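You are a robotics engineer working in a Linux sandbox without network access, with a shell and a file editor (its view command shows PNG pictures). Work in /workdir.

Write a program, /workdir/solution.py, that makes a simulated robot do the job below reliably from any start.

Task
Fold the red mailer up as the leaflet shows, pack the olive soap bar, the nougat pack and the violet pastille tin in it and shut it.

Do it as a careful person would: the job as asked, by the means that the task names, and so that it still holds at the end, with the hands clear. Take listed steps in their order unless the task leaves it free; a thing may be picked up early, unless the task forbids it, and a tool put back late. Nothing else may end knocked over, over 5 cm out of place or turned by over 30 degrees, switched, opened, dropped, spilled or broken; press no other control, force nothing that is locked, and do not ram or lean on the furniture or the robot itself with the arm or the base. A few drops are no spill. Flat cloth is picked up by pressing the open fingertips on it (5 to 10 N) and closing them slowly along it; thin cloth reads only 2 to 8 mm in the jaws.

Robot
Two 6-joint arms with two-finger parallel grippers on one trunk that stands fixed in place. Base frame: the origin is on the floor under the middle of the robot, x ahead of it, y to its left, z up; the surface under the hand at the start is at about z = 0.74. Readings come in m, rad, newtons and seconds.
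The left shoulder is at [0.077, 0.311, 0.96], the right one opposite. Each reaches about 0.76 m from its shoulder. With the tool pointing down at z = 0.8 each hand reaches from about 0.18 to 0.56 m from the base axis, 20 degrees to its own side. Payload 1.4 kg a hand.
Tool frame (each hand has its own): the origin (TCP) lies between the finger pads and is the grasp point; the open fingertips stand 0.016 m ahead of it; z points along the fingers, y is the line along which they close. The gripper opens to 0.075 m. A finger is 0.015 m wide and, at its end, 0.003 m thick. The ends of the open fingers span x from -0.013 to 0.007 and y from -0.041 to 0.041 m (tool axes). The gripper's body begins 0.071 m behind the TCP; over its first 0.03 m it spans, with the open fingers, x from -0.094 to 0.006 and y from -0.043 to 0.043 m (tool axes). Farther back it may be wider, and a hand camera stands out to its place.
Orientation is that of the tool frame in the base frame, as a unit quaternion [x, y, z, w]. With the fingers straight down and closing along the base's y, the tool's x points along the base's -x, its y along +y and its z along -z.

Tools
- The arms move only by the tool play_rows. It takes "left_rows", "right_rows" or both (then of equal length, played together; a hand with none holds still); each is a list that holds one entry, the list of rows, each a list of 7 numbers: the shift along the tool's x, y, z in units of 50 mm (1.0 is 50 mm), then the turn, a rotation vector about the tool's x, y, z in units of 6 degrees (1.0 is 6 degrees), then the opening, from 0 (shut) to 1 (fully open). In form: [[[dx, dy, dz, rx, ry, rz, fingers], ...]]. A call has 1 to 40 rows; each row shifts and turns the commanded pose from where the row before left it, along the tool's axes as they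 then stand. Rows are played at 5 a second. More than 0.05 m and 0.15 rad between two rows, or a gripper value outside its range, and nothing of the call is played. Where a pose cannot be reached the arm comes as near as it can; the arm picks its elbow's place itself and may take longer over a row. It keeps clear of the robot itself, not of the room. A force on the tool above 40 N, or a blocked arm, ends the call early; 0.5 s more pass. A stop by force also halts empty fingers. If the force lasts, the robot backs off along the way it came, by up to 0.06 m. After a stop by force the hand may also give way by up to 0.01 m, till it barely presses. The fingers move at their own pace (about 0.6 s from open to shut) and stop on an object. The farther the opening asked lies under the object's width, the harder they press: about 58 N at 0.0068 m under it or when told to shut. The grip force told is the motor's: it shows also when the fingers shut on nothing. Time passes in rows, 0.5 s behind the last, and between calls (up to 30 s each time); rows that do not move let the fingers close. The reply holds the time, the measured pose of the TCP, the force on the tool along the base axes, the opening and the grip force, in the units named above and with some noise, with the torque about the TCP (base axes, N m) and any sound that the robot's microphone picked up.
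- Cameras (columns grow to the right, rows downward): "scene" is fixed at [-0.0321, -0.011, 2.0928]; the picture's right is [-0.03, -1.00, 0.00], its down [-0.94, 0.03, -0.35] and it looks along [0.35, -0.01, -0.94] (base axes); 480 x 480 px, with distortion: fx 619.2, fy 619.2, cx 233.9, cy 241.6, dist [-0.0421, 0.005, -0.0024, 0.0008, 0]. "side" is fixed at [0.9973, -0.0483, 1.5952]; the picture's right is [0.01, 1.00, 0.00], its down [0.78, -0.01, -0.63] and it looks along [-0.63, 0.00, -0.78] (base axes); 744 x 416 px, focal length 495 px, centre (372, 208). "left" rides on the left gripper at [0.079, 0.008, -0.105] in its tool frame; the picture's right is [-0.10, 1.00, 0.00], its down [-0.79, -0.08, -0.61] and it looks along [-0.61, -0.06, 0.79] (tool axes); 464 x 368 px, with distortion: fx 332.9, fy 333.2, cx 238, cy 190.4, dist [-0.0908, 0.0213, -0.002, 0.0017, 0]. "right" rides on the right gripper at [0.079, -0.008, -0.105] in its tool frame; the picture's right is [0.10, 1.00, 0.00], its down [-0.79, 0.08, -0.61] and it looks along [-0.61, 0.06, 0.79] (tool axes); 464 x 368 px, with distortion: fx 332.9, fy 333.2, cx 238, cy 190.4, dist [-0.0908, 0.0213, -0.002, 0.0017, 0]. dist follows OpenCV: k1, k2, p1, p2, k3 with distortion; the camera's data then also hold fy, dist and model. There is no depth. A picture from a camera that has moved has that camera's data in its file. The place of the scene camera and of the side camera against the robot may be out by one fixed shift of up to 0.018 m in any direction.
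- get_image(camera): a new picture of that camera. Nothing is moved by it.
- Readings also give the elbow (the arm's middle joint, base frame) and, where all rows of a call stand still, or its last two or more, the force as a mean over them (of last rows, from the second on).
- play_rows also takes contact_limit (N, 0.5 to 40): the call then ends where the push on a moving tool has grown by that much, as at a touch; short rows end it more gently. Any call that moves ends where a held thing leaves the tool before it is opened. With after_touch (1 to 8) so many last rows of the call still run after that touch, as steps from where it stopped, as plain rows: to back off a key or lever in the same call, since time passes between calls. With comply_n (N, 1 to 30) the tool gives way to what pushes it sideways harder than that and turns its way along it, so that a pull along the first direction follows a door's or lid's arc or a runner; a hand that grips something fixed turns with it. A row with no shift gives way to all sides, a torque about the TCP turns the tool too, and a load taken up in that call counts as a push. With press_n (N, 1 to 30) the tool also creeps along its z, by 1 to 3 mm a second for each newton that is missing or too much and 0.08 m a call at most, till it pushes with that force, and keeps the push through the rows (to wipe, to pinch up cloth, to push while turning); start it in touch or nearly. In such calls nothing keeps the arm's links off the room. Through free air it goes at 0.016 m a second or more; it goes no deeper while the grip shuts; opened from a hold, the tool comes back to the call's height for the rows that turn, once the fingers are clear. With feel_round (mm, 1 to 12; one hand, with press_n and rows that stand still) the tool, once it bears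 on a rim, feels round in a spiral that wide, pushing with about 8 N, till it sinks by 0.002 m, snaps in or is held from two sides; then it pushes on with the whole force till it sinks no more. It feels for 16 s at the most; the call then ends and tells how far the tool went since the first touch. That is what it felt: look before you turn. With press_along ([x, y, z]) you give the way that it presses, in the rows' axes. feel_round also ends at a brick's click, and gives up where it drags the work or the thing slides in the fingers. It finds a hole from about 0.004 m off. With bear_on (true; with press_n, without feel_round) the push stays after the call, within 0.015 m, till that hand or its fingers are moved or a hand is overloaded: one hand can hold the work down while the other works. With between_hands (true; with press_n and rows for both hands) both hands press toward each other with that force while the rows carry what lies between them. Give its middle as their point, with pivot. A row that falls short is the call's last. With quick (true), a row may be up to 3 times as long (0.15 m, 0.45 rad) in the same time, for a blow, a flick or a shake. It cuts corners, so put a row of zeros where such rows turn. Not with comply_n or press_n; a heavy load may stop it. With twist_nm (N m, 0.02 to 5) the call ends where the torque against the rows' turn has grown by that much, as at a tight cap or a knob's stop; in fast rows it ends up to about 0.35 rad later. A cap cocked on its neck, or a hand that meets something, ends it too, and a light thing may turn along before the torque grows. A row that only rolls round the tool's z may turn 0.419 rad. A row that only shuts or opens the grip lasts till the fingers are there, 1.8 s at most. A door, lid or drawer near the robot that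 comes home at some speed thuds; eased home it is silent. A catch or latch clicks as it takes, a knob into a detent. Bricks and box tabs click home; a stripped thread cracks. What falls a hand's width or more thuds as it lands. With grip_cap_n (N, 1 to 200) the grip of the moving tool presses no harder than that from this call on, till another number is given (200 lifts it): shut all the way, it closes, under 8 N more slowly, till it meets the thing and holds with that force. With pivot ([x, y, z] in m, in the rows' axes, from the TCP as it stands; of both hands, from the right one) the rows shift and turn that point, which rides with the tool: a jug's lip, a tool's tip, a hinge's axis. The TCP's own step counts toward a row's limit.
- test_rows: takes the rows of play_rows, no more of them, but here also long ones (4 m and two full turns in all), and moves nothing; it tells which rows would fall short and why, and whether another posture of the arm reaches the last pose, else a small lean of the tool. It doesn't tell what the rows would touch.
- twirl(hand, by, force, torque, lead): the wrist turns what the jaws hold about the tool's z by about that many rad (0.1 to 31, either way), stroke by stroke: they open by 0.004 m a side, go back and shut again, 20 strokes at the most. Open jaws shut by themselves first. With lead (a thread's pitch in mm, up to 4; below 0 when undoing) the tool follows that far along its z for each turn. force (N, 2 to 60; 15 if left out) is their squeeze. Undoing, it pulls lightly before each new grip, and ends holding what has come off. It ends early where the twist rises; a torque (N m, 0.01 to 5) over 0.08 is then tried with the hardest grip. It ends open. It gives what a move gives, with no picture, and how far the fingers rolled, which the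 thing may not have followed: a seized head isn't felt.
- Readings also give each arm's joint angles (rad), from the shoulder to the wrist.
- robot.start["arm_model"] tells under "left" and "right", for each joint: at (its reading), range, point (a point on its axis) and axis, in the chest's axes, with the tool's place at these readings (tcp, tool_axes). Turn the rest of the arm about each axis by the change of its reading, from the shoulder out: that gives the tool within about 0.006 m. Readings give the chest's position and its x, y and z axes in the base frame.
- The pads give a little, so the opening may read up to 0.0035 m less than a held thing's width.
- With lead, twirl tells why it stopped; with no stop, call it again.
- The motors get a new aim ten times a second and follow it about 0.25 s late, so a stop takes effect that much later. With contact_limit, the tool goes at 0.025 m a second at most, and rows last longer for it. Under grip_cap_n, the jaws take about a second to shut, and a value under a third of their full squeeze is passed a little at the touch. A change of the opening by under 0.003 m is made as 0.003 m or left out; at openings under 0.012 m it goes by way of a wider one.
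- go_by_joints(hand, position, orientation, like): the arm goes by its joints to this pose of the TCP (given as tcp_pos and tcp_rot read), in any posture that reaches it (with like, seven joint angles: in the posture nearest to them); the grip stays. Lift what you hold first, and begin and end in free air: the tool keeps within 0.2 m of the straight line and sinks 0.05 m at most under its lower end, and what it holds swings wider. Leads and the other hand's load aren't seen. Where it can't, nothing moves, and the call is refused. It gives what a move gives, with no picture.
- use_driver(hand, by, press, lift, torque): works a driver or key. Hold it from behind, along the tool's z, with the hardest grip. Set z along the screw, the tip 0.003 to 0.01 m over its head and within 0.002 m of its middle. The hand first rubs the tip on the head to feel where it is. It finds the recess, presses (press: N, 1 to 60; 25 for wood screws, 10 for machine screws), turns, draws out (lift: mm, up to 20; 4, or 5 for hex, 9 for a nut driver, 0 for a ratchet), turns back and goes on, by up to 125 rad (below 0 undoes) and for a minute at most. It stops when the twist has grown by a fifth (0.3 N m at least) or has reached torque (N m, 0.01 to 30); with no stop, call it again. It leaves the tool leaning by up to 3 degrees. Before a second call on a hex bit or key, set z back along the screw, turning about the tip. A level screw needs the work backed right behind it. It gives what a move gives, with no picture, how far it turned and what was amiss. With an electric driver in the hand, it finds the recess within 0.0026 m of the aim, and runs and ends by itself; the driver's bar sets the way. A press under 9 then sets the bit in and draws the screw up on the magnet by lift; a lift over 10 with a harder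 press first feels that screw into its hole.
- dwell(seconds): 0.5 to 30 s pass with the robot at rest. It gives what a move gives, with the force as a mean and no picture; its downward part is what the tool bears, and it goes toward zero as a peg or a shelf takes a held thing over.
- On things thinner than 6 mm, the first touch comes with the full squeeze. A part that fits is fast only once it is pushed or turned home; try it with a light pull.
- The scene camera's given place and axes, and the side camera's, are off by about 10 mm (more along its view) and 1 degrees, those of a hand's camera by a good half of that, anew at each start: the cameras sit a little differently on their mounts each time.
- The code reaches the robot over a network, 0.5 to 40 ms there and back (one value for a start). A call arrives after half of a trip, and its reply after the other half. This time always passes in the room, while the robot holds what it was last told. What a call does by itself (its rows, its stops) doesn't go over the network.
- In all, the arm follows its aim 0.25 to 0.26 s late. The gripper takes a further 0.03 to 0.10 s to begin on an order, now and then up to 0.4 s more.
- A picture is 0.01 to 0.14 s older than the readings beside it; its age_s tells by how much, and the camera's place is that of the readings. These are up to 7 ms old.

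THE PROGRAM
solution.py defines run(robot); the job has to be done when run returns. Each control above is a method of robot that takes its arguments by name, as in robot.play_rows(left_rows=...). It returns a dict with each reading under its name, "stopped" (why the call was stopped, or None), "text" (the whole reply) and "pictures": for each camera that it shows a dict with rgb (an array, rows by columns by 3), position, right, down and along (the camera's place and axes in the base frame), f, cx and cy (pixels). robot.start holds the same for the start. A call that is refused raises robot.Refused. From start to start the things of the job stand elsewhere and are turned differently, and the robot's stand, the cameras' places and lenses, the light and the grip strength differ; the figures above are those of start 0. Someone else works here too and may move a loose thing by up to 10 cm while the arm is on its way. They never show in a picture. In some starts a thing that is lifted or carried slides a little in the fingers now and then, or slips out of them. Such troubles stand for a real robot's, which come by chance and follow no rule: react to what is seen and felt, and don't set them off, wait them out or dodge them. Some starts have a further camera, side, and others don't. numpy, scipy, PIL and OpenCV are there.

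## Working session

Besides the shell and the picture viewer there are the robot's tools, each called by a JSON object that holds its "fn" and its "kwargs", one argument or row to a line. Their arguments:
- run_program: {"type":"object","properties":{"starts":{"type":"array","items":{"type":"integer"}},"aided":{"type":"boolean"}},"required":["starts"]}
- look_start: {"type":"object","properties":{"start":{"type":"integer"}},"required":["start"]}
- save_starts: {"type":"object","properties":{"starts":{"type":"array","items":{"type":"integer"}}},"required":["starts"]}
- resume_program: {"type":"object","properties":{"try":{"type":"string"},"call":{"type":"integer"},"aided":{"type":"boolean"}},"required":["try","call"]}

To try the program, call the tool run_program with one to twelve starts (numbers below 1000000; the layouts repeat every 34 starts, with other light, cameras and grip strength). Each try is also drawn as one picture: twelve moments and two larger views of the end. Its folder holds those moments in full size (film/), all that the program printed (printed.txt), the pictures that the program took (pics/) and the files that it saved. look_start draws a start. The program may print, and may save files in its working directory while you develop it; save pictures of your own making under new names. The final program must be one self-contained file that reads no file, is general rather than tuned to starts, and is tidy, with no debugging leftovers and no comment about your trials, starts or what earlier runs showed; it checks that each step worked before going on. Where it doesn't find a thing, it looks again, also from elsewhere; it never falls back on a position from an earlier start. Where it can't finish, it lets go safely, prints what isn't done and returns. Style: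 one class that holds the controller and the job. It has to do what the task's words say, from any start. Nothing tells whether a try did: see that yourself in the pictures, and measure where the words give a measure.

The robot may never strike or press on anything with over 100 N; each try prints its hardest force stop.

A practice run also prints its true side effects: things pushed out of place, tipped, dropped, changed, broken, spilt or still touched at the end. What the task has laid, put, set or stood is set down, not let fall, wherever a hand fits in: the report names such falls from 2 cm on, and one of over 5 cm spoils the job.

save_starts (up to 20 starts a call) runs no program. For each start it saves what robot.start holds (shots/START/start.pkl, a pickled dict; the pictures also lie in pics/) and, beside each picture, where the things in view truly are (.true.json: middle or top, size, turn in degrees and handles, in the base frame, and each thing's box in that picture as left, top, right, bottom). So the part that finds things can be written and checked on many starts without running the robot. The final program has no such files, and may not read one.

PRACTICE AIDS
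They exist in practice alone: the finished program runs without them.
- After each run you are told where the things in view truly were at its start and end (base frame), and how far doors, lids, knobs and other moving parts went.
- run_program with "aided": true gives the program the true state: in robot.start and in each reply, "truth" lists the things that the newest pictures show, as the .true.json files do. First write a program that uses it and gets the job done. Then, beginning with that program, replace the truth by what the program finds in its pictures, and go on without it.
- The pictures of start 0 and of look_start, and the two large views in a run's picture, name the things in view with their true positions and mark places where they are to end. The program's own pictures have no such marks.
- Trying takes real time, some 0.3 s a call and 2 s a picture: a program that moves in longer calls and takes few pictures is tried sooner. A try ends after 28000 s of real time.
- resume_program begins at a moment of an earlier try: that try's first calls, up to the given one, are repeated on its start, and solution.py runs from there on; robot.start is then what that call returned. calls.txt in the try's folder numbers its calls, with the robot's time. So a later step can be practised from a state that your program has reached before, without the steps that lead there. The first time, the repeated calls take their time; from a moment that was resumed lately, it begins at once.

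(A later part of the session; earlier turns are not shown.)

```bash
cd /workdir && ls && wc -l src/*
```

```text
__pycache__
dev
pics
runs
shots
solution.py
src
src_074
src_076
src_082
start0
tmp
   185 src/00_head.py
   211 src/10_arm.py
    22 src/15_hand.py
   111 src/17_route.py
   218 src/20_see.py
   128 src/22_track.py
   136 src/25_table.py
   149 src/30_cal.py
   251 src/40_fold.py
    62 src/42_plan.py
   242 src/45_goods.py
   360 src/50_steps.py
   111 src/60_job.py
  2186 total
```

```bash
cd /workdir && cat src/00_head.py src/10_arm.py src/15_hand.py src/17_route.py
```

```text
"""Folds the red mailer as its leaflet shows, packs the three goods into it and shuts it.

Places on the mailer are given in its own frame: a runs from the middle of the floor toward the lid, b to the left,
z up from the table. Angles are in degrees unless they are joint angles.
"""
import collections
import contextlib
import functools
import itertools
import re

import cv2
import numpy as np
from scipy.ndimage import binary_fill_holes, distance_transform_edt, map_coordinates, median_filter, minimum_filter
from scipy.optimize import least_squares, minimize
from scipy.spatial import ConvexHull, KDTree
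from scipy.spatial.transform import Rotation

TABLE = 0.74
CARD = 0.003
SIDE = {'left': 1.0, 'right': -1.0}
OTHER = {'left': 'right', 'right': 'left'}

# The arm: joint ranges (the elbow is never quite stretched), link masses (kg), the motors' stiffness (N m per rad), and
# how far each joint gives under load unseen by its motor (rad per N m).
JOINT_LOW = np.array([-2.583, -1.536, 0.55, -1.536, 0.035, -2.059])
JOINT_HIGH = np.array([3.019, 2.059, 3.054, 1.536, 3.107, 2.059])
LINK_MASS = np.array([1.2, 1.0, 0.4, 0.8])
JOINT_STIFFNESS = np.array([55.0, 78.0, 54.0, 14.0, 11.5, 11.5])
JOINT_GIVE = np.radians([0.0, 0.06, 0.1, 0.35, 0.0, 0.0])
ON_ARM = np.insert(np.eye(5)[1:], 1, [(0, 0.6, 0.4, 0, 0), (0, 0.3, 0.7, 0, 0)], axis=0)
TOOL_DOWN = np.diag([-1.0, 1.0, -1.0])
TIP = np.array([0.001, 0.0, 0.016])
WRIST_TO_TIP = np.array([0.044, 0.0, 0.1663]) + TIP
JAW = 0.075
FREE = np.zeros(3)
UP = np.array([0.0, 0.0, 1.0])

# The goods: width and length, and their colours against the table's (log of red/green, green/blue and green).
GOODS = {
    'soap bar': (0.046, 0.07, [(-0.28, 0.14, 0.0)]),
    'nougat pack': (0.032, 0.095, [(-0.17, -0.22, 0.42), (0.12, 0.25, 0.15)]),
    'pastille tin': (0.05, 0.05, [(0.05, -0.62, -0.1), (0.1, -0.95, -0.5)]),
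}
THICK = 0.017
# How each is packed: where (a, b) it comes down, how far it then slides toward the back, the heading of its length, the
# tool's pitch, the tilt that keeps the hand off the walls, and the grip (N). The tuck flap needs room along the front,
# the wings along the sides.
Packing = collections.namedtuple('Packing', 'a b slide heading pitch tilt grip')
PACKING = {
    'soap bar': Packing(0.004, 0.048, 0.003, 0, 33, 18, 10),
    'nougat pack': Packing(0.028, -0.028, 0.004, 90, 18, 20, 6.5),
    'pastille tin': Packing(-0.018, -0.03, 0.008, 0, 22, 0, 10),
}
# How an ear or a wing is pushed round: the fingertips' a on it, then for each key its angle, their b and the tool's yaw.
TUCKS = {
    'back ear': (0.074, [(0, 0.13, 0), (33, 0.13, 0), (90, 0.127, 16), (153, 0.127, 38)]),
    'front ear': (-0.074, [(0, 0.13, 0), (33, 0.13, 0), (90, 0.127, 12), (151, 0.127, 19)]),
    'wing': (0.17, [(0, 0.117, 36), (25, 0.12, 36), (60, 0.13, 36), (156, 0.126, 38)]),
}
# The nooks in the blank's outline that a fingertip fits into: a, b (mm), the heading in which each opens, and the panel
# that has to lie flat for it.
NOOKS = [(-112, 0, 180, 'front')] + [(a, s * b, s * out, panel) for s in (1, -1) for a, b, out, panel in (
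    (-61.5, 145.5, 135, 'front'), (61.5, 145.5, 45, 'floor'), (121.5, 106, 80, 'lid'), (223, 84.5, 55, 'lid'))]
# What each step asks of the place where it is done, in their order: the mailer's possible headings, how far it turns
# from there, how far left of the bare strip's middle it should be, whether the lid stands up, the hand at work, the pose
# of the hand that holds, and the hardest poses of the one at work. A pose is a, b, z (mm), yaw, pitch and roll. A step
# on the right side is given as its mirror image on the left.
EARS = (range(-16, 17, 4), [0], 0, True, 'left', [(-54, 20, 39, 90, 25, 0), (-54, 20, 109, 90, 25, 0)],
        [(83, 170, 36, 0, 0, -62), (83, 134, 18, 0, 0, -62), (-92, 159, 34, 0, 0, -62)])
WALL = (range(-8, 25, 4), [0], 0, True, 'left', [(-54, -50, 109, 90, 40, 0), (-54, -50, 39, 90, 40, 0)],
        [(8, 235, 2, 18, -12, -12), (107, 162, 153, -10, 0, -62), (-22, 209, 80, 0, 33, -51), (0, 79, 28, 0, 33, 14)])
WING = (range(-12, 21, 4), [0], 0, True, 'left', [(-54, -50, 109, 90, 40, 0), (-54, -50, 39, 90, 40, 0)],
        [(70, 145, 135, 36, 0, -62), (26, 50, 122, 36, 0, -62), (-30, 160, 160, 36, 0, -62)])
STATIONS = {
    'blank': (range(-78, -53, 4), [-8, 8], 0.06, False, 'left', [(139, -26, 73, 90, 22, 40), (97, 0, 3, 90, 22, 40)],
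              [(-135, 30, 2, 72, -12, -12), (-109, 15, 44, 72, -12, -12), (-72, 23, 6, 71, -8, -16), (-88, 22, 58, 91, 37, -41),
               (96, 19, 164, 90, 38, -30)]),
    'overbend': (range(-115, -94, 5), [0, 15, 30, 45], 0.06, False, 'left', [], [(-22, 30, 22, 90, 38, 57), (-54, 30, 39, 90, 38, 0)]),
    'back': (range(-40, -14, 5), [-45, -30, -15, 0, 15], 0.03, False, 'right', [(0, 196, 83, 0, 15, 0), (0, 196, 3, 0, 15, 0)],
             [(181, -160, 89, 10, 0, 62), (187, -85, 80, 10, 0, 62), (-14, -40, 45, 10, 0, 35)]),
    'left ears': EARS, 'right ears': EARS, 'right wall': WALL, 'left wall': WALL,
    'packing': (range(-12, 13, 4), [0], 0, True, 'left', [(32, -23, 20, 90, 18, -20), (11, -23, 108, 90, 18, -20)],
                [(0, 51, 25, 0, 33, 18), (0, 35, 108, 0, 33, 18), (-19, -30, 100, 0, 22, 0)]),
    'left wing': WING, 'right wing': WING,
    'lid': (range(-8, 17, 4), [0], 0.06, False, 'left', [], [(54, 56, 238, -90, 36, 0), (42, 15, 172, -90, 36, 78), (-10, 15, 161, -90, 36, 73)]),
}


def turn(axis, degrees):
    """Rotation matrix about an axis, given as 'x', 'y', 'z' or a unit vector."""
    axis = np.eye(3)['xyz'.index(axis)] if isinstance(axis, str) else np.asarray(axis, float)
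    return cv2.Rodrigues(axis * np.radians(degrees))[0]


def about(axis, angles):
    """Rotation matrices about axis 0, 1 or 2, one for each of the angles (rad)."""
    i, j = (axis + 1) % 3, (axis + 2) % 3
    matrices = np.zeros((*np.shape(angles), 3, 3))
    matrices[..., axis, axis] = 1
    matrices[..., i, i] = matrices[..., j, j] = np.cos(angles)
    matrices[..., j, i] = np.sin(angles)
    matrices[..., i, j] = -matrices[..., j, i]
    return matrices


def spin(vector):
    """Rotation matrix of a rotation vector."""
    return cv2.Rodrigues(np.asarray(vector, float))[0]


def spin_of(matrix):
    """Rotation vector of a rotation matrix."""
    return Rotation.from_matrix(matrix).as_rotvec()


def wrap(degrees, period=360.0):
    return (degrees + period / 2) % period - period / 2


def cutting_pattern():
    """Each panel's parent, the way (a, b) it points from its crease, the crease's place and its outline, in metres."""
    def whole(half):
        return half + [(a, -b) for a, b in reversed(half) if b]

    notch = [(-106.6, 0), (-108.3, 6), (-112.6, 9.6), (-117.2, 10.5)]
    panels = {
        'floor': (None, (-1, 0), -54, whole([(-54, 93.3), (54, 93.3)])),
        'front': ('floor', (-1, 0), 54, whole(notch + [(-117.2, 90), (-54, 90)])),
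        'back': ('floor', (1, 0), 54, whole([(54, 90), (117, 90)])),
        'lid': ('back', (1, 0), 117, whole([(117, 82), (221.6, 82)])),
        'flap': ('lid', (1, 0), 221.6,
                 whole([(221.6, 77.7), (259, 77.7), (270, 74.2), (277.3, 65.6), (279.5, 56.4)])),
    }
    ear = [(56.8, 90), (56.8, 136), (61, 140.1), (99.3, 140.1), (113.6, 114.8), (115.2, 90)]
    halves = {
        'front ear': ('front', 90, [(-a, b) for a, b in ear]),
        'back ear': ('back', 90, ear),
        'outer': ('floor', 93.3, [(-55.8, 93.3), (-55.8, 157.5), (55.8, 157.5), (55.8, 93.3)]),
        'top': ('{} outer', 156.3, [(-51.8, 156.3), (-51.6, 163), (51.6, 163), (51.8, 156.3)]),
        'inner': ('{} top', 163, [(-51.6, 163), (-48.5, 223.8), (48.5, 223.8), (51.6, 163)]),
        'wing': ('lid', 82, [(118.3, 82), (119.7, 90), (124.8, 101), (134, 113.2), (148, 125.8), (164.2, 136.3),
                             (197, 136.3), (216, 82)]),
    }
    for (side, sign), (name, (parent, crease, outline)) in itertools.product(SIDE.items(), halves.items()):
        panels[f'{side} {name}'] = (parent.format(side), (0, sign), crease, [(a, sign * b) for a, b in outline])
    return {name: (parent, np.array([*way, 0.0]), crease / 1000, np.array([(a, b, 0.0) for a, b in outline]) / 1000)
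            for name, (parent, way, crease, outline) in panels.items()}


PANELS = cutting_pattern()


class Hindered(Exception):
    """One attempt at a step went wrong."""


class MailerJob:
    def __init__(self, robot):
        self.robot = robot
        self.reading = robot.start
        self.offset = {hand: np.zeros(6) for hand in SIDE}
        self.base = {hand: (np.zeros(3), np.eye(3)) for hand in SIDE}
        self.sent = {hand: self.read_pose(hand) for hand in SIDE}
        self.trim = dict.fromkeys(SIDE, np.zeros(6))
        self.goal = {hand: (*self.pose(hand), self.width(hand) / JAW, FREE) for hand in SIDE}
        self.stations = {}
        self.seating = None
        self.load = None
        self.latched = dict.fromkeys(SIDE, False)
        self.wings_in, self.shut = set(), False
        self.mount = {}
        for name, picture in robot.start['pictures'].items():
            place, axes = self.stated_pose(picture)
            tip, tool = self.read_pose(name) if name in SIDE else (np.zeros(3), np.eye(3))
            self.mount[name] = (tool.T @ (place - tip), tool.T @ axes)
        self.fixed = [name for name in self.mount if name not in SIDE]
        self.box = np.zeros(3)
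        self.fold = dict.fromkeys(PANELS, 0.0)
        self.rim = self.rim_points()
        self.wood = dict.fromkeys(self.mount, np.array([0.26, 0.41, 4.87]))
        self.near, self.left, self.right, self.far = 0.0, 0.7, -0.7, np.array([(-1.0, 1.2), (1.0, 1.2)])
        self.goods, self.packed, self.carried, self.decoys = {}, {}, set(), collections.defaultdict(list)
        self.chance = np.random.default_rng(0)

    # ------------------------------------------------------------------ the arms' geometry

    @staticmethod
    def forward(hand, joints):
        """Fingertip, tool axes and the places of shoulder, elbow, both wrist joints and the motor that juts out there."""
        s, joints = SIDE[hand], np.moveaxis(joints, -1, 0)
        axes = about(2, -s * joints[0])
        shoulder = np.array([0.06, 0.3 * s, 0.96]) + axes @ [0.02, 0, 0]
        axes = axes @ about(1, joints[1])
        elbow = shoulder + axes @ [0, 0, 0.264]
        axes = axes @ about(1, joints[2] - np.pi / 2)
        knuckle = elbow + axes @ [0.245, 0, 0.06]
        axes = axes @ about(1, joints[3] - np.pi / 2)
        wrist, motor = knuckle + axes @ [0, 0, -0.074], knuckle + axes @ [0.085, 0, -0.074]
        axes = axes @ about(0, s * (joints[4] - np.pi / 2)) @ about(2, s * joints[5]) @ TOOL_DOWN
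        return wrist + axes @ WRIST_TO_TIP, axes, np.stack([shoulder, elbow, knuckle, wrist, motor], axis=-2)

    @staticmethod
    def inverse(hand, tip, axes):
        """Joint angles for a pose, or for the nearest that the arm stretches to, and by how much (rad) it falls short."""
        s, crook = SIDE[hand], np.arctan2(0.06, 0.245)
        x, y, z = np.moveaxis(tip - axes @ WRIST_TO_TIP - [0.06, 0.3 * s, 0.96], -1, 0)
        swing = np.arctan2(y, x)
        rest = about(2, -swing) @ axes @ TOOL_DOWN
        pitch = np.arctan2(rest[..., 0, 2], rest[..., 2, 2])
        lean = -np.arcsin(np.clip(rest[..., 1, 2], -1, 1))
        roll = np.arctan2(rest[..., 1, 0], rest[..., 1, 1])
        out, up = np.hypot(x, y) - 0.02 + 0.074 * np.sin(pitch), z + 0.074 * np.cos(pitch)
        upper, lower = 0.264, np.hypot(0.245, 0.06)
        cosine = (out ** 2 + up ** 2 - upper ** 2 - lower ** 2) / (2 * upper * lower)
        bend = np.arccos(np.clip(cosine, -1, np.cos(JOINT_LOW[2] - crook)))
        lift = np.arctan2(out, up) - np.arctan2(lower * np.sin(bend), upper + lower * np.cos(bend))
        joints = [-s * swing, lift, bend + crook, pitch + np.pi - lift - bend - crook, np.pi / 2 + s * lean, s * roll]
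        return np.stack(joints, axis=-1), 3 * np.abs(cosine - np.cos(bend))

    def sag(self, hand, joints):
        """How far the links hang beyond their motors under their own weight."""
        _, axes, chain = self.forward(hand, joints)
        chain[..., 4, :] = chain[..., 3, :] + axes @ [0.02, 0, 0.12]
        out = (chain * about(2, -SIDE[hand] * joints[..., 0])[..., None, :, 0]).sum(axis=-1)
        centres, torque = (out[..., :-1] + out[..., 1:]) / 2, np.zeros(joints.shape)
        for i in range(3):
            torque[..., i + 1] = 9.81 * (centres[..., i:] - out[..., i, None]) @ LINK_MASS[i:]
        return JOINT_GIVE * torque

    def read_joints(self, hand):
        return np.delete(self.reading[f'{hand}_joint angles'], 2)

    def read_pose(self, hand):
        """The fingertip's pose as the motors tell it."""
        return self.forward(hand, self.read_joints(hand))[:2]

    def true_pose(self, hand, joints):
        """The fingertip's true pose at these angles of the motors."""
        tip, axes, _ = self.forward(hand, joints + self.offset[hand] + self.sag(hand, joints))
        shift, tilt = self.base[hand]
        return shift + tilt @ tip, tilt @ axes

    def pose(self, hand):
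        return self.true_pose(hand, self.read_joints(hand))

    def motor_joints(self, hand, tip, axes):
        """The motors' angles that bring the fingertip truly to a pose, and the least room (rad) to any limit."""
        shift, tilt = self.base[hand]
        joints, short = self.inverse(hand, (tip - shift) @ tilt, tilt.T @ axes)
        joints = joints - self.offset[hand] - self.sag(hand, joints)
        return joints, np.minimum(joints - JOINT_LOW, JOINT_HIGH - joints).min(axis=-1) - short

    # ------------------------------------------------------------------ moving

    def take(self, reply):
        if 'left_tcp_pos' in reply:
            self.reading = reply
        if self.seating and 'click' in str(reply.get('heard')):
            self.latched[self.seating] = True
        return reply

    def force(self, hand):
        return np.array(self.reading[f'{hand}_ft_force'])

    def width(self, hand):
        return self.reading[f'{hand}_grip_width']

    def wait(self, seconds):
        if self.take(self.robot.dwell(seconds=seconds))['stopped']:
            self.sent = {hand: self.read_pose(hand) for hand in SIDE}

    def command(self, hand, tip, axes, force):
        """The pose to ask of the soft motors so that the fingertip truly comes to this one and pushes with a force."""
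        joints = self.motor_joints(hand, tip, axes)[0] + self.trim[hand]
        if np.any(force):
            tip = self.forward(hand, joints)[0]
            torque = np.array([(self.forward(hand, joints + 1e-5 * unit)[0] - tip) @ force for unit in np.eye(6)]) / 1e-5
            joints = joints + torque * (1 / JOINT_STIFFNESS + JOINT_GIVE)
        return self.forward(hand, np.clip(joints, JOINT_LOW + 0.005, JOINT_HIGH - 0.005))[:2]

    def rows(self, paths):
        """For paths of equal length: each hand's rows, the pose that each row asks for, and the pose that it serves."""
        rows, asked, served = {hand: [] for hand in paths}, {hand: [self.sent[hand]] for hand in paths}, []
        for index, poses in enumerate(zip(*paths.values())):
            steps = []
            for hand, (tip, axes, opening, force) in zip(paths, poses):
                (was_tip, was_axes), (tip, axes) = asked[hand][-1], self.command(hand, tip, axes, force)
                centre = was_tip - was_axes @ TIP
                steps.append((hand, was_axes, centre, was_axes.T @ (tip - axes @ TIP - centre),
                              spin_of(was_axes.T @ axes), float(np.clip(opening, 0, 1))))
            parts = 1 + int(max(max(np.linalg.norm(step[3]) / 0.048, np.linalg.norm(step[4]) / 0.145) for step in steps))
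            served += [index] * parts
            for (hand, axes, centre, shift, rotation, opening), part in itertools.product(steps, range(parts)):
                rows[hand].append([*(spin(-rotation * part / parts) @ shift / parts / 0.05).tolist(),
                                   *(np.degrees(rotation) / parts / 6).tolist(), opening])
                turned = axes @ spin(rotation * (part + 1) / parts)
                asked[hand].append((centre + axes @ shift * (part + 1) / parts + turned @ TIP, turned))
        return rows, asked, served

    def play(self, paths, lives=4, **options):
        """Plays a list of poses (tip, axes, opening, force) for each hand, one a row.

        It goes on after a row that falls short, and where only card has slid from the jaws."""
        length = max(map(len, paths.values()))
        paths = {hand: [(*pose, FREE)[:4] for pose in path + path[-1:] * (length - len(path))]
                 for hand, path in paths.items()}
        rows, asked, served = self.rows(paths)
        for first in range(0, len(served), 40):
            reply = self.take(self.robot.play_rows(**{f'{hand}_rows': [rows[hand][first:first + 40]] for hand in rows},
                                                   **options))
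            early = reply['stopped'] or ''.join(re.findall(r'out of reach.*', reply['text']))
            row = re.search(r'row (\d+)', early)
            done = min(first + (int(row[1]) if row else 40), len(served))
            for hand in paths:
                self.sent[hand], self.goal[hand] = asked[hand][done], paths[hand][served[done - 1]]
            if not early:
                continue
            rest = {hand: path[served[done - 1] + 1:] for hand, path in paths.items()}
            if reply['stopped']:
                self.sent = {hand: self.read_pose(hand) for hand in SIDE}
                rest = {hand: [self.goal[hand], *rest.get(hand, [])] for hand in SIDE}
            if not lives or reply['stopped'] and (self.load or 'left the tool' not in early):
                raise Hindered(early)
            if all(rest.values()):
                self.play(rest, lives - 1, **options)
            return

    def line(self, hand, way, step=0.02, swing=6.0):
        """Poses along straight lines through the way's poses; None, or a part left out, keeps what was."""
        tip, axes, opening, force = self.goal[hand]
        path = []
        for pose in way:
            to_tip, to_axes, to_opening, to_force = (
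                old if new is None else new for old, new in itertools.zip_longest((tip, axes, opening, force), pose))
            rotation = spin_of(axes.T @ to_axes)
            count = int(np.ceil(max(np.linalg.norm(to_tip - tip) / step, np.linalg.norm(to_force - force) / 4,
                                    np.degrees(np.linalg.norm(rotation)) / swing, 1) - 1e-6))
            path += [(tip + (to_tip - tip) * t, axes @ spin(rotation * t), opening + (to_opening - opening) * t,
                      force + (to_force - force) * t) for t in np.arange(1, count + 1) / count]
            tip, axes, opening, force = np.array(to_tip, float), to_axes, to_opening, np.array(to_force, float)
        return path

    def move(self, hand, *way, step=0.02, **options):
        self.play({hand: self.line(hand, way, step)}, **options)

    def shift(self, hand, by, step=0.02):
        """Eases off any force and moves the hand straight."""
        self.move(hand, (None, None, None, FREE), (self.goal[hand][0] + by,), step=step)

    def grip(self, hand, opening, **options):
        tip, axes, _, force = self.goal[hand]
        self.play({hand: [(tip, axes, opening, force)] * 2}, **options)

    def settle(self, hand, within=0.0012):
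        """In free air: trims the command, joint by joint, till the hand has truly come to its goal."""
        tip, axes = self.goal[hand][:2]
        wanted, before = self.motor_joints(hand, tip, axes)[0], np.inf
        for _ in range(5):
            miss, joints = np.linalg.norm(tip - self.pose(hand)[0]), self.read_joints(hand)
            if miss < within or np.linalg.norm(self.force(hand)) > (4 if miss > 0.025 else 10):
                break
            if miss > 0.025:
                self.sent[hand], self.trim[hand] = self.read_pose(hand), np.zeros(6)
            else:
                stuck = np.abs(joints - before) < 0.0015
                step = wanted - joints + stuck * np.clip(wanted - joints, -0.006, 0.006)
                self.trim[hand] = (self.trim[hand] + step) / max(np.abs(self.trim[hand] + step).max() / 0.05, 1)
            before = joints
            self.play({hand: [self.goal[hand]]})
        if np.linalg.norm(tip - self.pose(hand)[0]) > within + 0.007:
            raise Hindered(f'the {hand} hand does not get to its place')

    def lag(self, hand):
        """The way from where a hand is to where it should be."""
        return self.goal[hand][0] - self.pose(hand)[0]

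    def catch_up(self, hand, way, most=8.0):
        """Under load: pushes harder along a way till the hand is at its goal."""
        for _ in range(3):
            lag, force = self.lag(hand) @ way, self.goal[hand][3]
            if abs(lag) < 0.003 or (force @ way) * np.sign(lag) >= most:
                break
            self.move(hand, (None, None, None, force + way * np.clip(180 * lag, -3, 3)))

    def follow(self, hand, path, most):
        """Under load: takes a path a few rows at a time, and pushes the harder, up to most, the more the hand trails."""
        for first in range(0, len(path), 3):
            push = self.goal[hand][3] + 130 * self.lag(hand)
            push /= max(np.linalg.norm(push) / most, 1)
            self.play({hand: [(*pose[:3], push) for pose in path[first:first + 3]]})

    def aim(self, yaw=0.0, pitch=0.0, roll=0.0):
        """Tool axes as lean gives them, in the mailer's frame."""
        return self.lean(yaw + self.box[2], pitch, roll)

    # ------------------------------------------------------------------ the hand's shape

    @staticmethod
    def finger_points(opening):
        """Points on both fingers, in tool axes from between the tips."""
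        back = np.arange(0, 0.0661, 0.003)
        wide = np.interp(back, [0, 0.03, 0.048, 0.06, 0.066], [0.015, 0.036, 0.055, 0.075, 0.098])
        thick = np.interp(back, [0, 0.025, 0.05, 0.066], [0.0025, 0.007, 0.014, 0.021])
        return np.array([(0.005 - w * i, side * (opening * JAW / 2 + t * j + 1e-6), -s)
                         for s, w, t in zip(back, wide, thick) for i in np.linspace(0, 1, 5) for j in (0, 1)
                         for side in (-1, 1)])

    @staticmethod
    @functools.cache
    def body_points():
        """Points on the gripper's body, the wrist and the camera's arm, in tool axes from between the tips."""
        block = itertools.product(np.linspace(-0.095, 0.005, 7), np.linspace(-0.043, 0.043, 6), (-0.075, -0.1, -0.117))
        ring = [(np.cos(t), np.sin(t)) for t in np.arange(8) * np.pi / 4]
        wrist = [(-0.045 + 0.033 * c, 0.033 * s, -z) for c, s in ring for z in (0.135, 0.16, 0.185, 0.21)]
        arm = [(x, 0.02 * c, -0.135 + 0.02 * s) for c, s in ring for x in (0.0, 0.025, 0.05, 0.075, 0.1)]
        return np.array([*block, *wrist, *arm])


    # ------------------------------------------------------------------ finding a way

    def card_points(self, box=None, fold=None):
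        """Points all over the mailer."""
        return np.vstack([np.linspace(self.rim[name][0], self.rim[name][0].mean(axis=0), 12).reshape(-1, 3) @ axes.T + origin
                          for name, (axes, origin) in self.frames(box, fold).items()])

    @staticmethod
    def free_space(*things):
        """A function that tells how far points are from the robot's trunk and from things given as points."""
        cell, corner, shape = 0.008, np.array([0.0, -0.72, TABLE]), (110, 180, 44)

        def cells(points):
            return tuple(np.moveaxis(np.clip(np.round((points - corner) / cell).astype(int), 0, np.array(shape) - 1), -1, 0))

        free = np.ones(shape, bool)
        free[cells(np.vstack(things))] = free[:21, 36:145, 10:17] = False
        distance = distance_transform_edt(free, sampling=cell).astype('f')
        return lambda points: distance[cells(points)]

    def surroundings(self, without=None):
        """The free space round the mailer, the goods but one, and all else."""
        return self.free_space(self.clutter(without), self.card_points())

    def ease(self, hand, tip, axes, space):
        """How easily (rad) a hand takes poses; below zero where it can't, or where its body would touch something."""
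        joints, room = self.motor_joints(hand, tip, axes)
        body = tip[..., None, :] + self.body_points()[::2] @ np.swapaxes(axes, -1, -2)
        links = self.forward(hand, joints + self.offset[hand])[2][..., 2:, :]
        clear = np.minimum(space(body).min(axis=-1), space(links).min(axis=-1) - 0.04)
        return np.min([room, 12 * (clear - 0.007), 50 * (body[..., 2].min(axis=-1) - TABLE - 0.004)], axis=0)

    def apart(self, joints):
        """How far the two arms keep from each other at these angles of their motors."""
        (left, radii), (right, _) = (self.bulk(hand, joints[hand]) for hand in SIDE)
        gaps = np.linalg.norm(left[..., :, None, :] - right[..., None, :, :], axis=-1) - radii[:, None] - radii
        return gaps.min(axis=(-1, -2))

    def bulk(self, hand, joints):
        """Centres and radii of the balls by which the robot keeps its arms apart."""
        tip, axes, chain = self.forward(hand, joints)
        on_hand = np.array([(-0.045, 0, -0.13), (-0.045, 0, -0.09), (-0.08, 0, -0.09), (-0.01, 0, -0.09), (0.04, 0, -0.13),
                            (0.08, 0, -0.125), (-0.02, 0, -0.045), (0, 0, -0.01)])
        centres = np.concatenate([ON_ARM @ chain, tip[..., None, :] + on_hand @ np.swapaxes(axes, -1, -2)], axis=-2)
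        return centres, np.array([40, 40, 40, 68, 68, 37, 53, 53, 30, 30, 18, 18, 22, 16]) / 1000

    def clearance(self, hand, joints, opening, space):
        """How far the arm keeps from everything at each set of the motors' angles, limits of the joints included."""
        shift, tilt = self.base[hand]
        tip, axes, chain = self.forward(hand, joints + self.offset[hand])
        shell = np.vstack([self.finger_points(opening)[::13], self.body_points()[::3]])
        if self.load and self.load[0] == hand:
            shell = np.vstack([shell, self.load[1][::2]])
        points = (tip[..., None, :] + shell @ np.swapaxes(axes, -1, -2)) @ tilt.T + shift
        links = ON_ARM @ chain @ tilt.T + shift
        mine, radii = self.bulk(hand, joints)
        apart = self.apart({hand: joints, OTHER[hand]: self.inverse(OTHER[hand], *self.sent[OTHER[hand]])[0]})
        folded = np.linalg.norm(mine[..., 6:, None, :] - np.linspace(chain[..., 0, :], chain[..., 1, :], 4, axis=-2)[
            ..., None, :, :], axis=-1) - radii[6:, None] - 0.04
        room = np.minimum(joints - JOINT_LOW, JOINT_HIGH - joints).min(axis=-1)
        return np.min([space(points).min(axis=-1), points[..., 2].min(axis=-1) - TABLE, space(links).min(axis=-1) - 0.04,
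                       apart, folded.min(axis=(-1, -2)), 0.015 + room / 3], axis=0)

    def route(self, hand, end, margin=0.04):
        """Poses along a smooth way through the joints to a pose, bent so that it keeps clear, and a load low."""
        first, last = (self.motor_joints(hand, *pose[:2])[0] for pose in (self.goal[hand], end))
        space, opening = self.surroundings(), max(self.goal[hand][2], end[2])
        t = np.linspace(0, 1, 31)[:, None]
        bows = np.sin(np.pi * t * [1, 2, 3]) / [1, 2, 3]

        def judge(bends):
            ways = first + t * (last - first) + bows @ bends
            steps = np.linalg.norm(np.gradient(ways, axis=-2) * [1, 1, 1, 0.5, 0.4, 0.2], axis=-1)
            clear = self.clearance(hand, ways, opening, space)
            high = np.maximum(self.forward(hand, ways)[0][..., 2] - TABLE - 0.11, 0) * bool(self.load)
            return ways, (steps + 400 * (steps + 0.02) * np.maximum(1 - clear / margin, 0) ** 3 + 4 * high).sum(axis=-1), clear

        way, cost, clear = judge(np.zeros((3, 6)))
        wanted = np.minimum(min(clear[0], clear[-1]) - 0.004 + 0.3 * np.minimum(t, 1 - t)[:, 0], 0.7 * margin)
        for spread in (0.25, 0.45, 0.7):
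            if (clear >= wanted).all():
                break
            mean = np.zeros((3, 6))
            for _ in range(7):
                trials = np.vstack([mean + spread * self.chance.normal(size=(79, 3, 6)), [mean]])
                ways, costs, clears = judge(trials)
                best = np.argsort(costs)[:10]
                mean, spread = trials[best].mean(axis=0), 0.02 + trials[best].std(axis=0)
                if costs[best[0]] < cost:
                    way, cost, clear = ways[best[0]], costs[best[0]], clears[best[0]]
        if clear.min() < min(0.008, clear[0] - 0.005, clear[-1] - 0.005):
            raise Hindered(f'the {hand} hand finds no clear way')
        poses = [self.true_pose(hand, joints) for joints in way]
        pace = np.cumsum([0] + [max(np.linalg.norm(b[0] - a[0]) / np.clip(gap, 0.02, 0.04),
                                    np.linalg.norm(spin_of(a[1].T @ b[1])) / 0.13, 1e-6)
                                for a, b, gap in zip(poses, poses[1:], clear)])
        marks = np.linspace(0, pace[-1], int(pace[-1]) + 2)[1:]
        return [(*self.true_pose(hand, joints), end[2], FREE)
                for joints in np.array([np.interp(marks, pace, column) for column in way.T]).T]

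    def travel(self, hand, pose, approach=FREE):
        """Goes by a clear way to where the approach begins, and from there straight on to a pose."""
        tips = np.linspace(pose[0] - approach, pose[0], 2 + int(np.linalg.norm(approach) / 0.02))
        self.play({hand: self.route(hand, (tips[0], *pose[1:])) + [(tip, *pose[1:3]) for tip in tips]})

    def park(self, *hands):
        for hand in hands:
            place = np.array([0.25, 0.44 * SIDE[hand], 0.97])
            if np.linalg.norm(self.goal[hand][0] - place) > 0.001:
                self.travel(hand, (place, TOOL_DOWN, self.goal[hand][2]))
```

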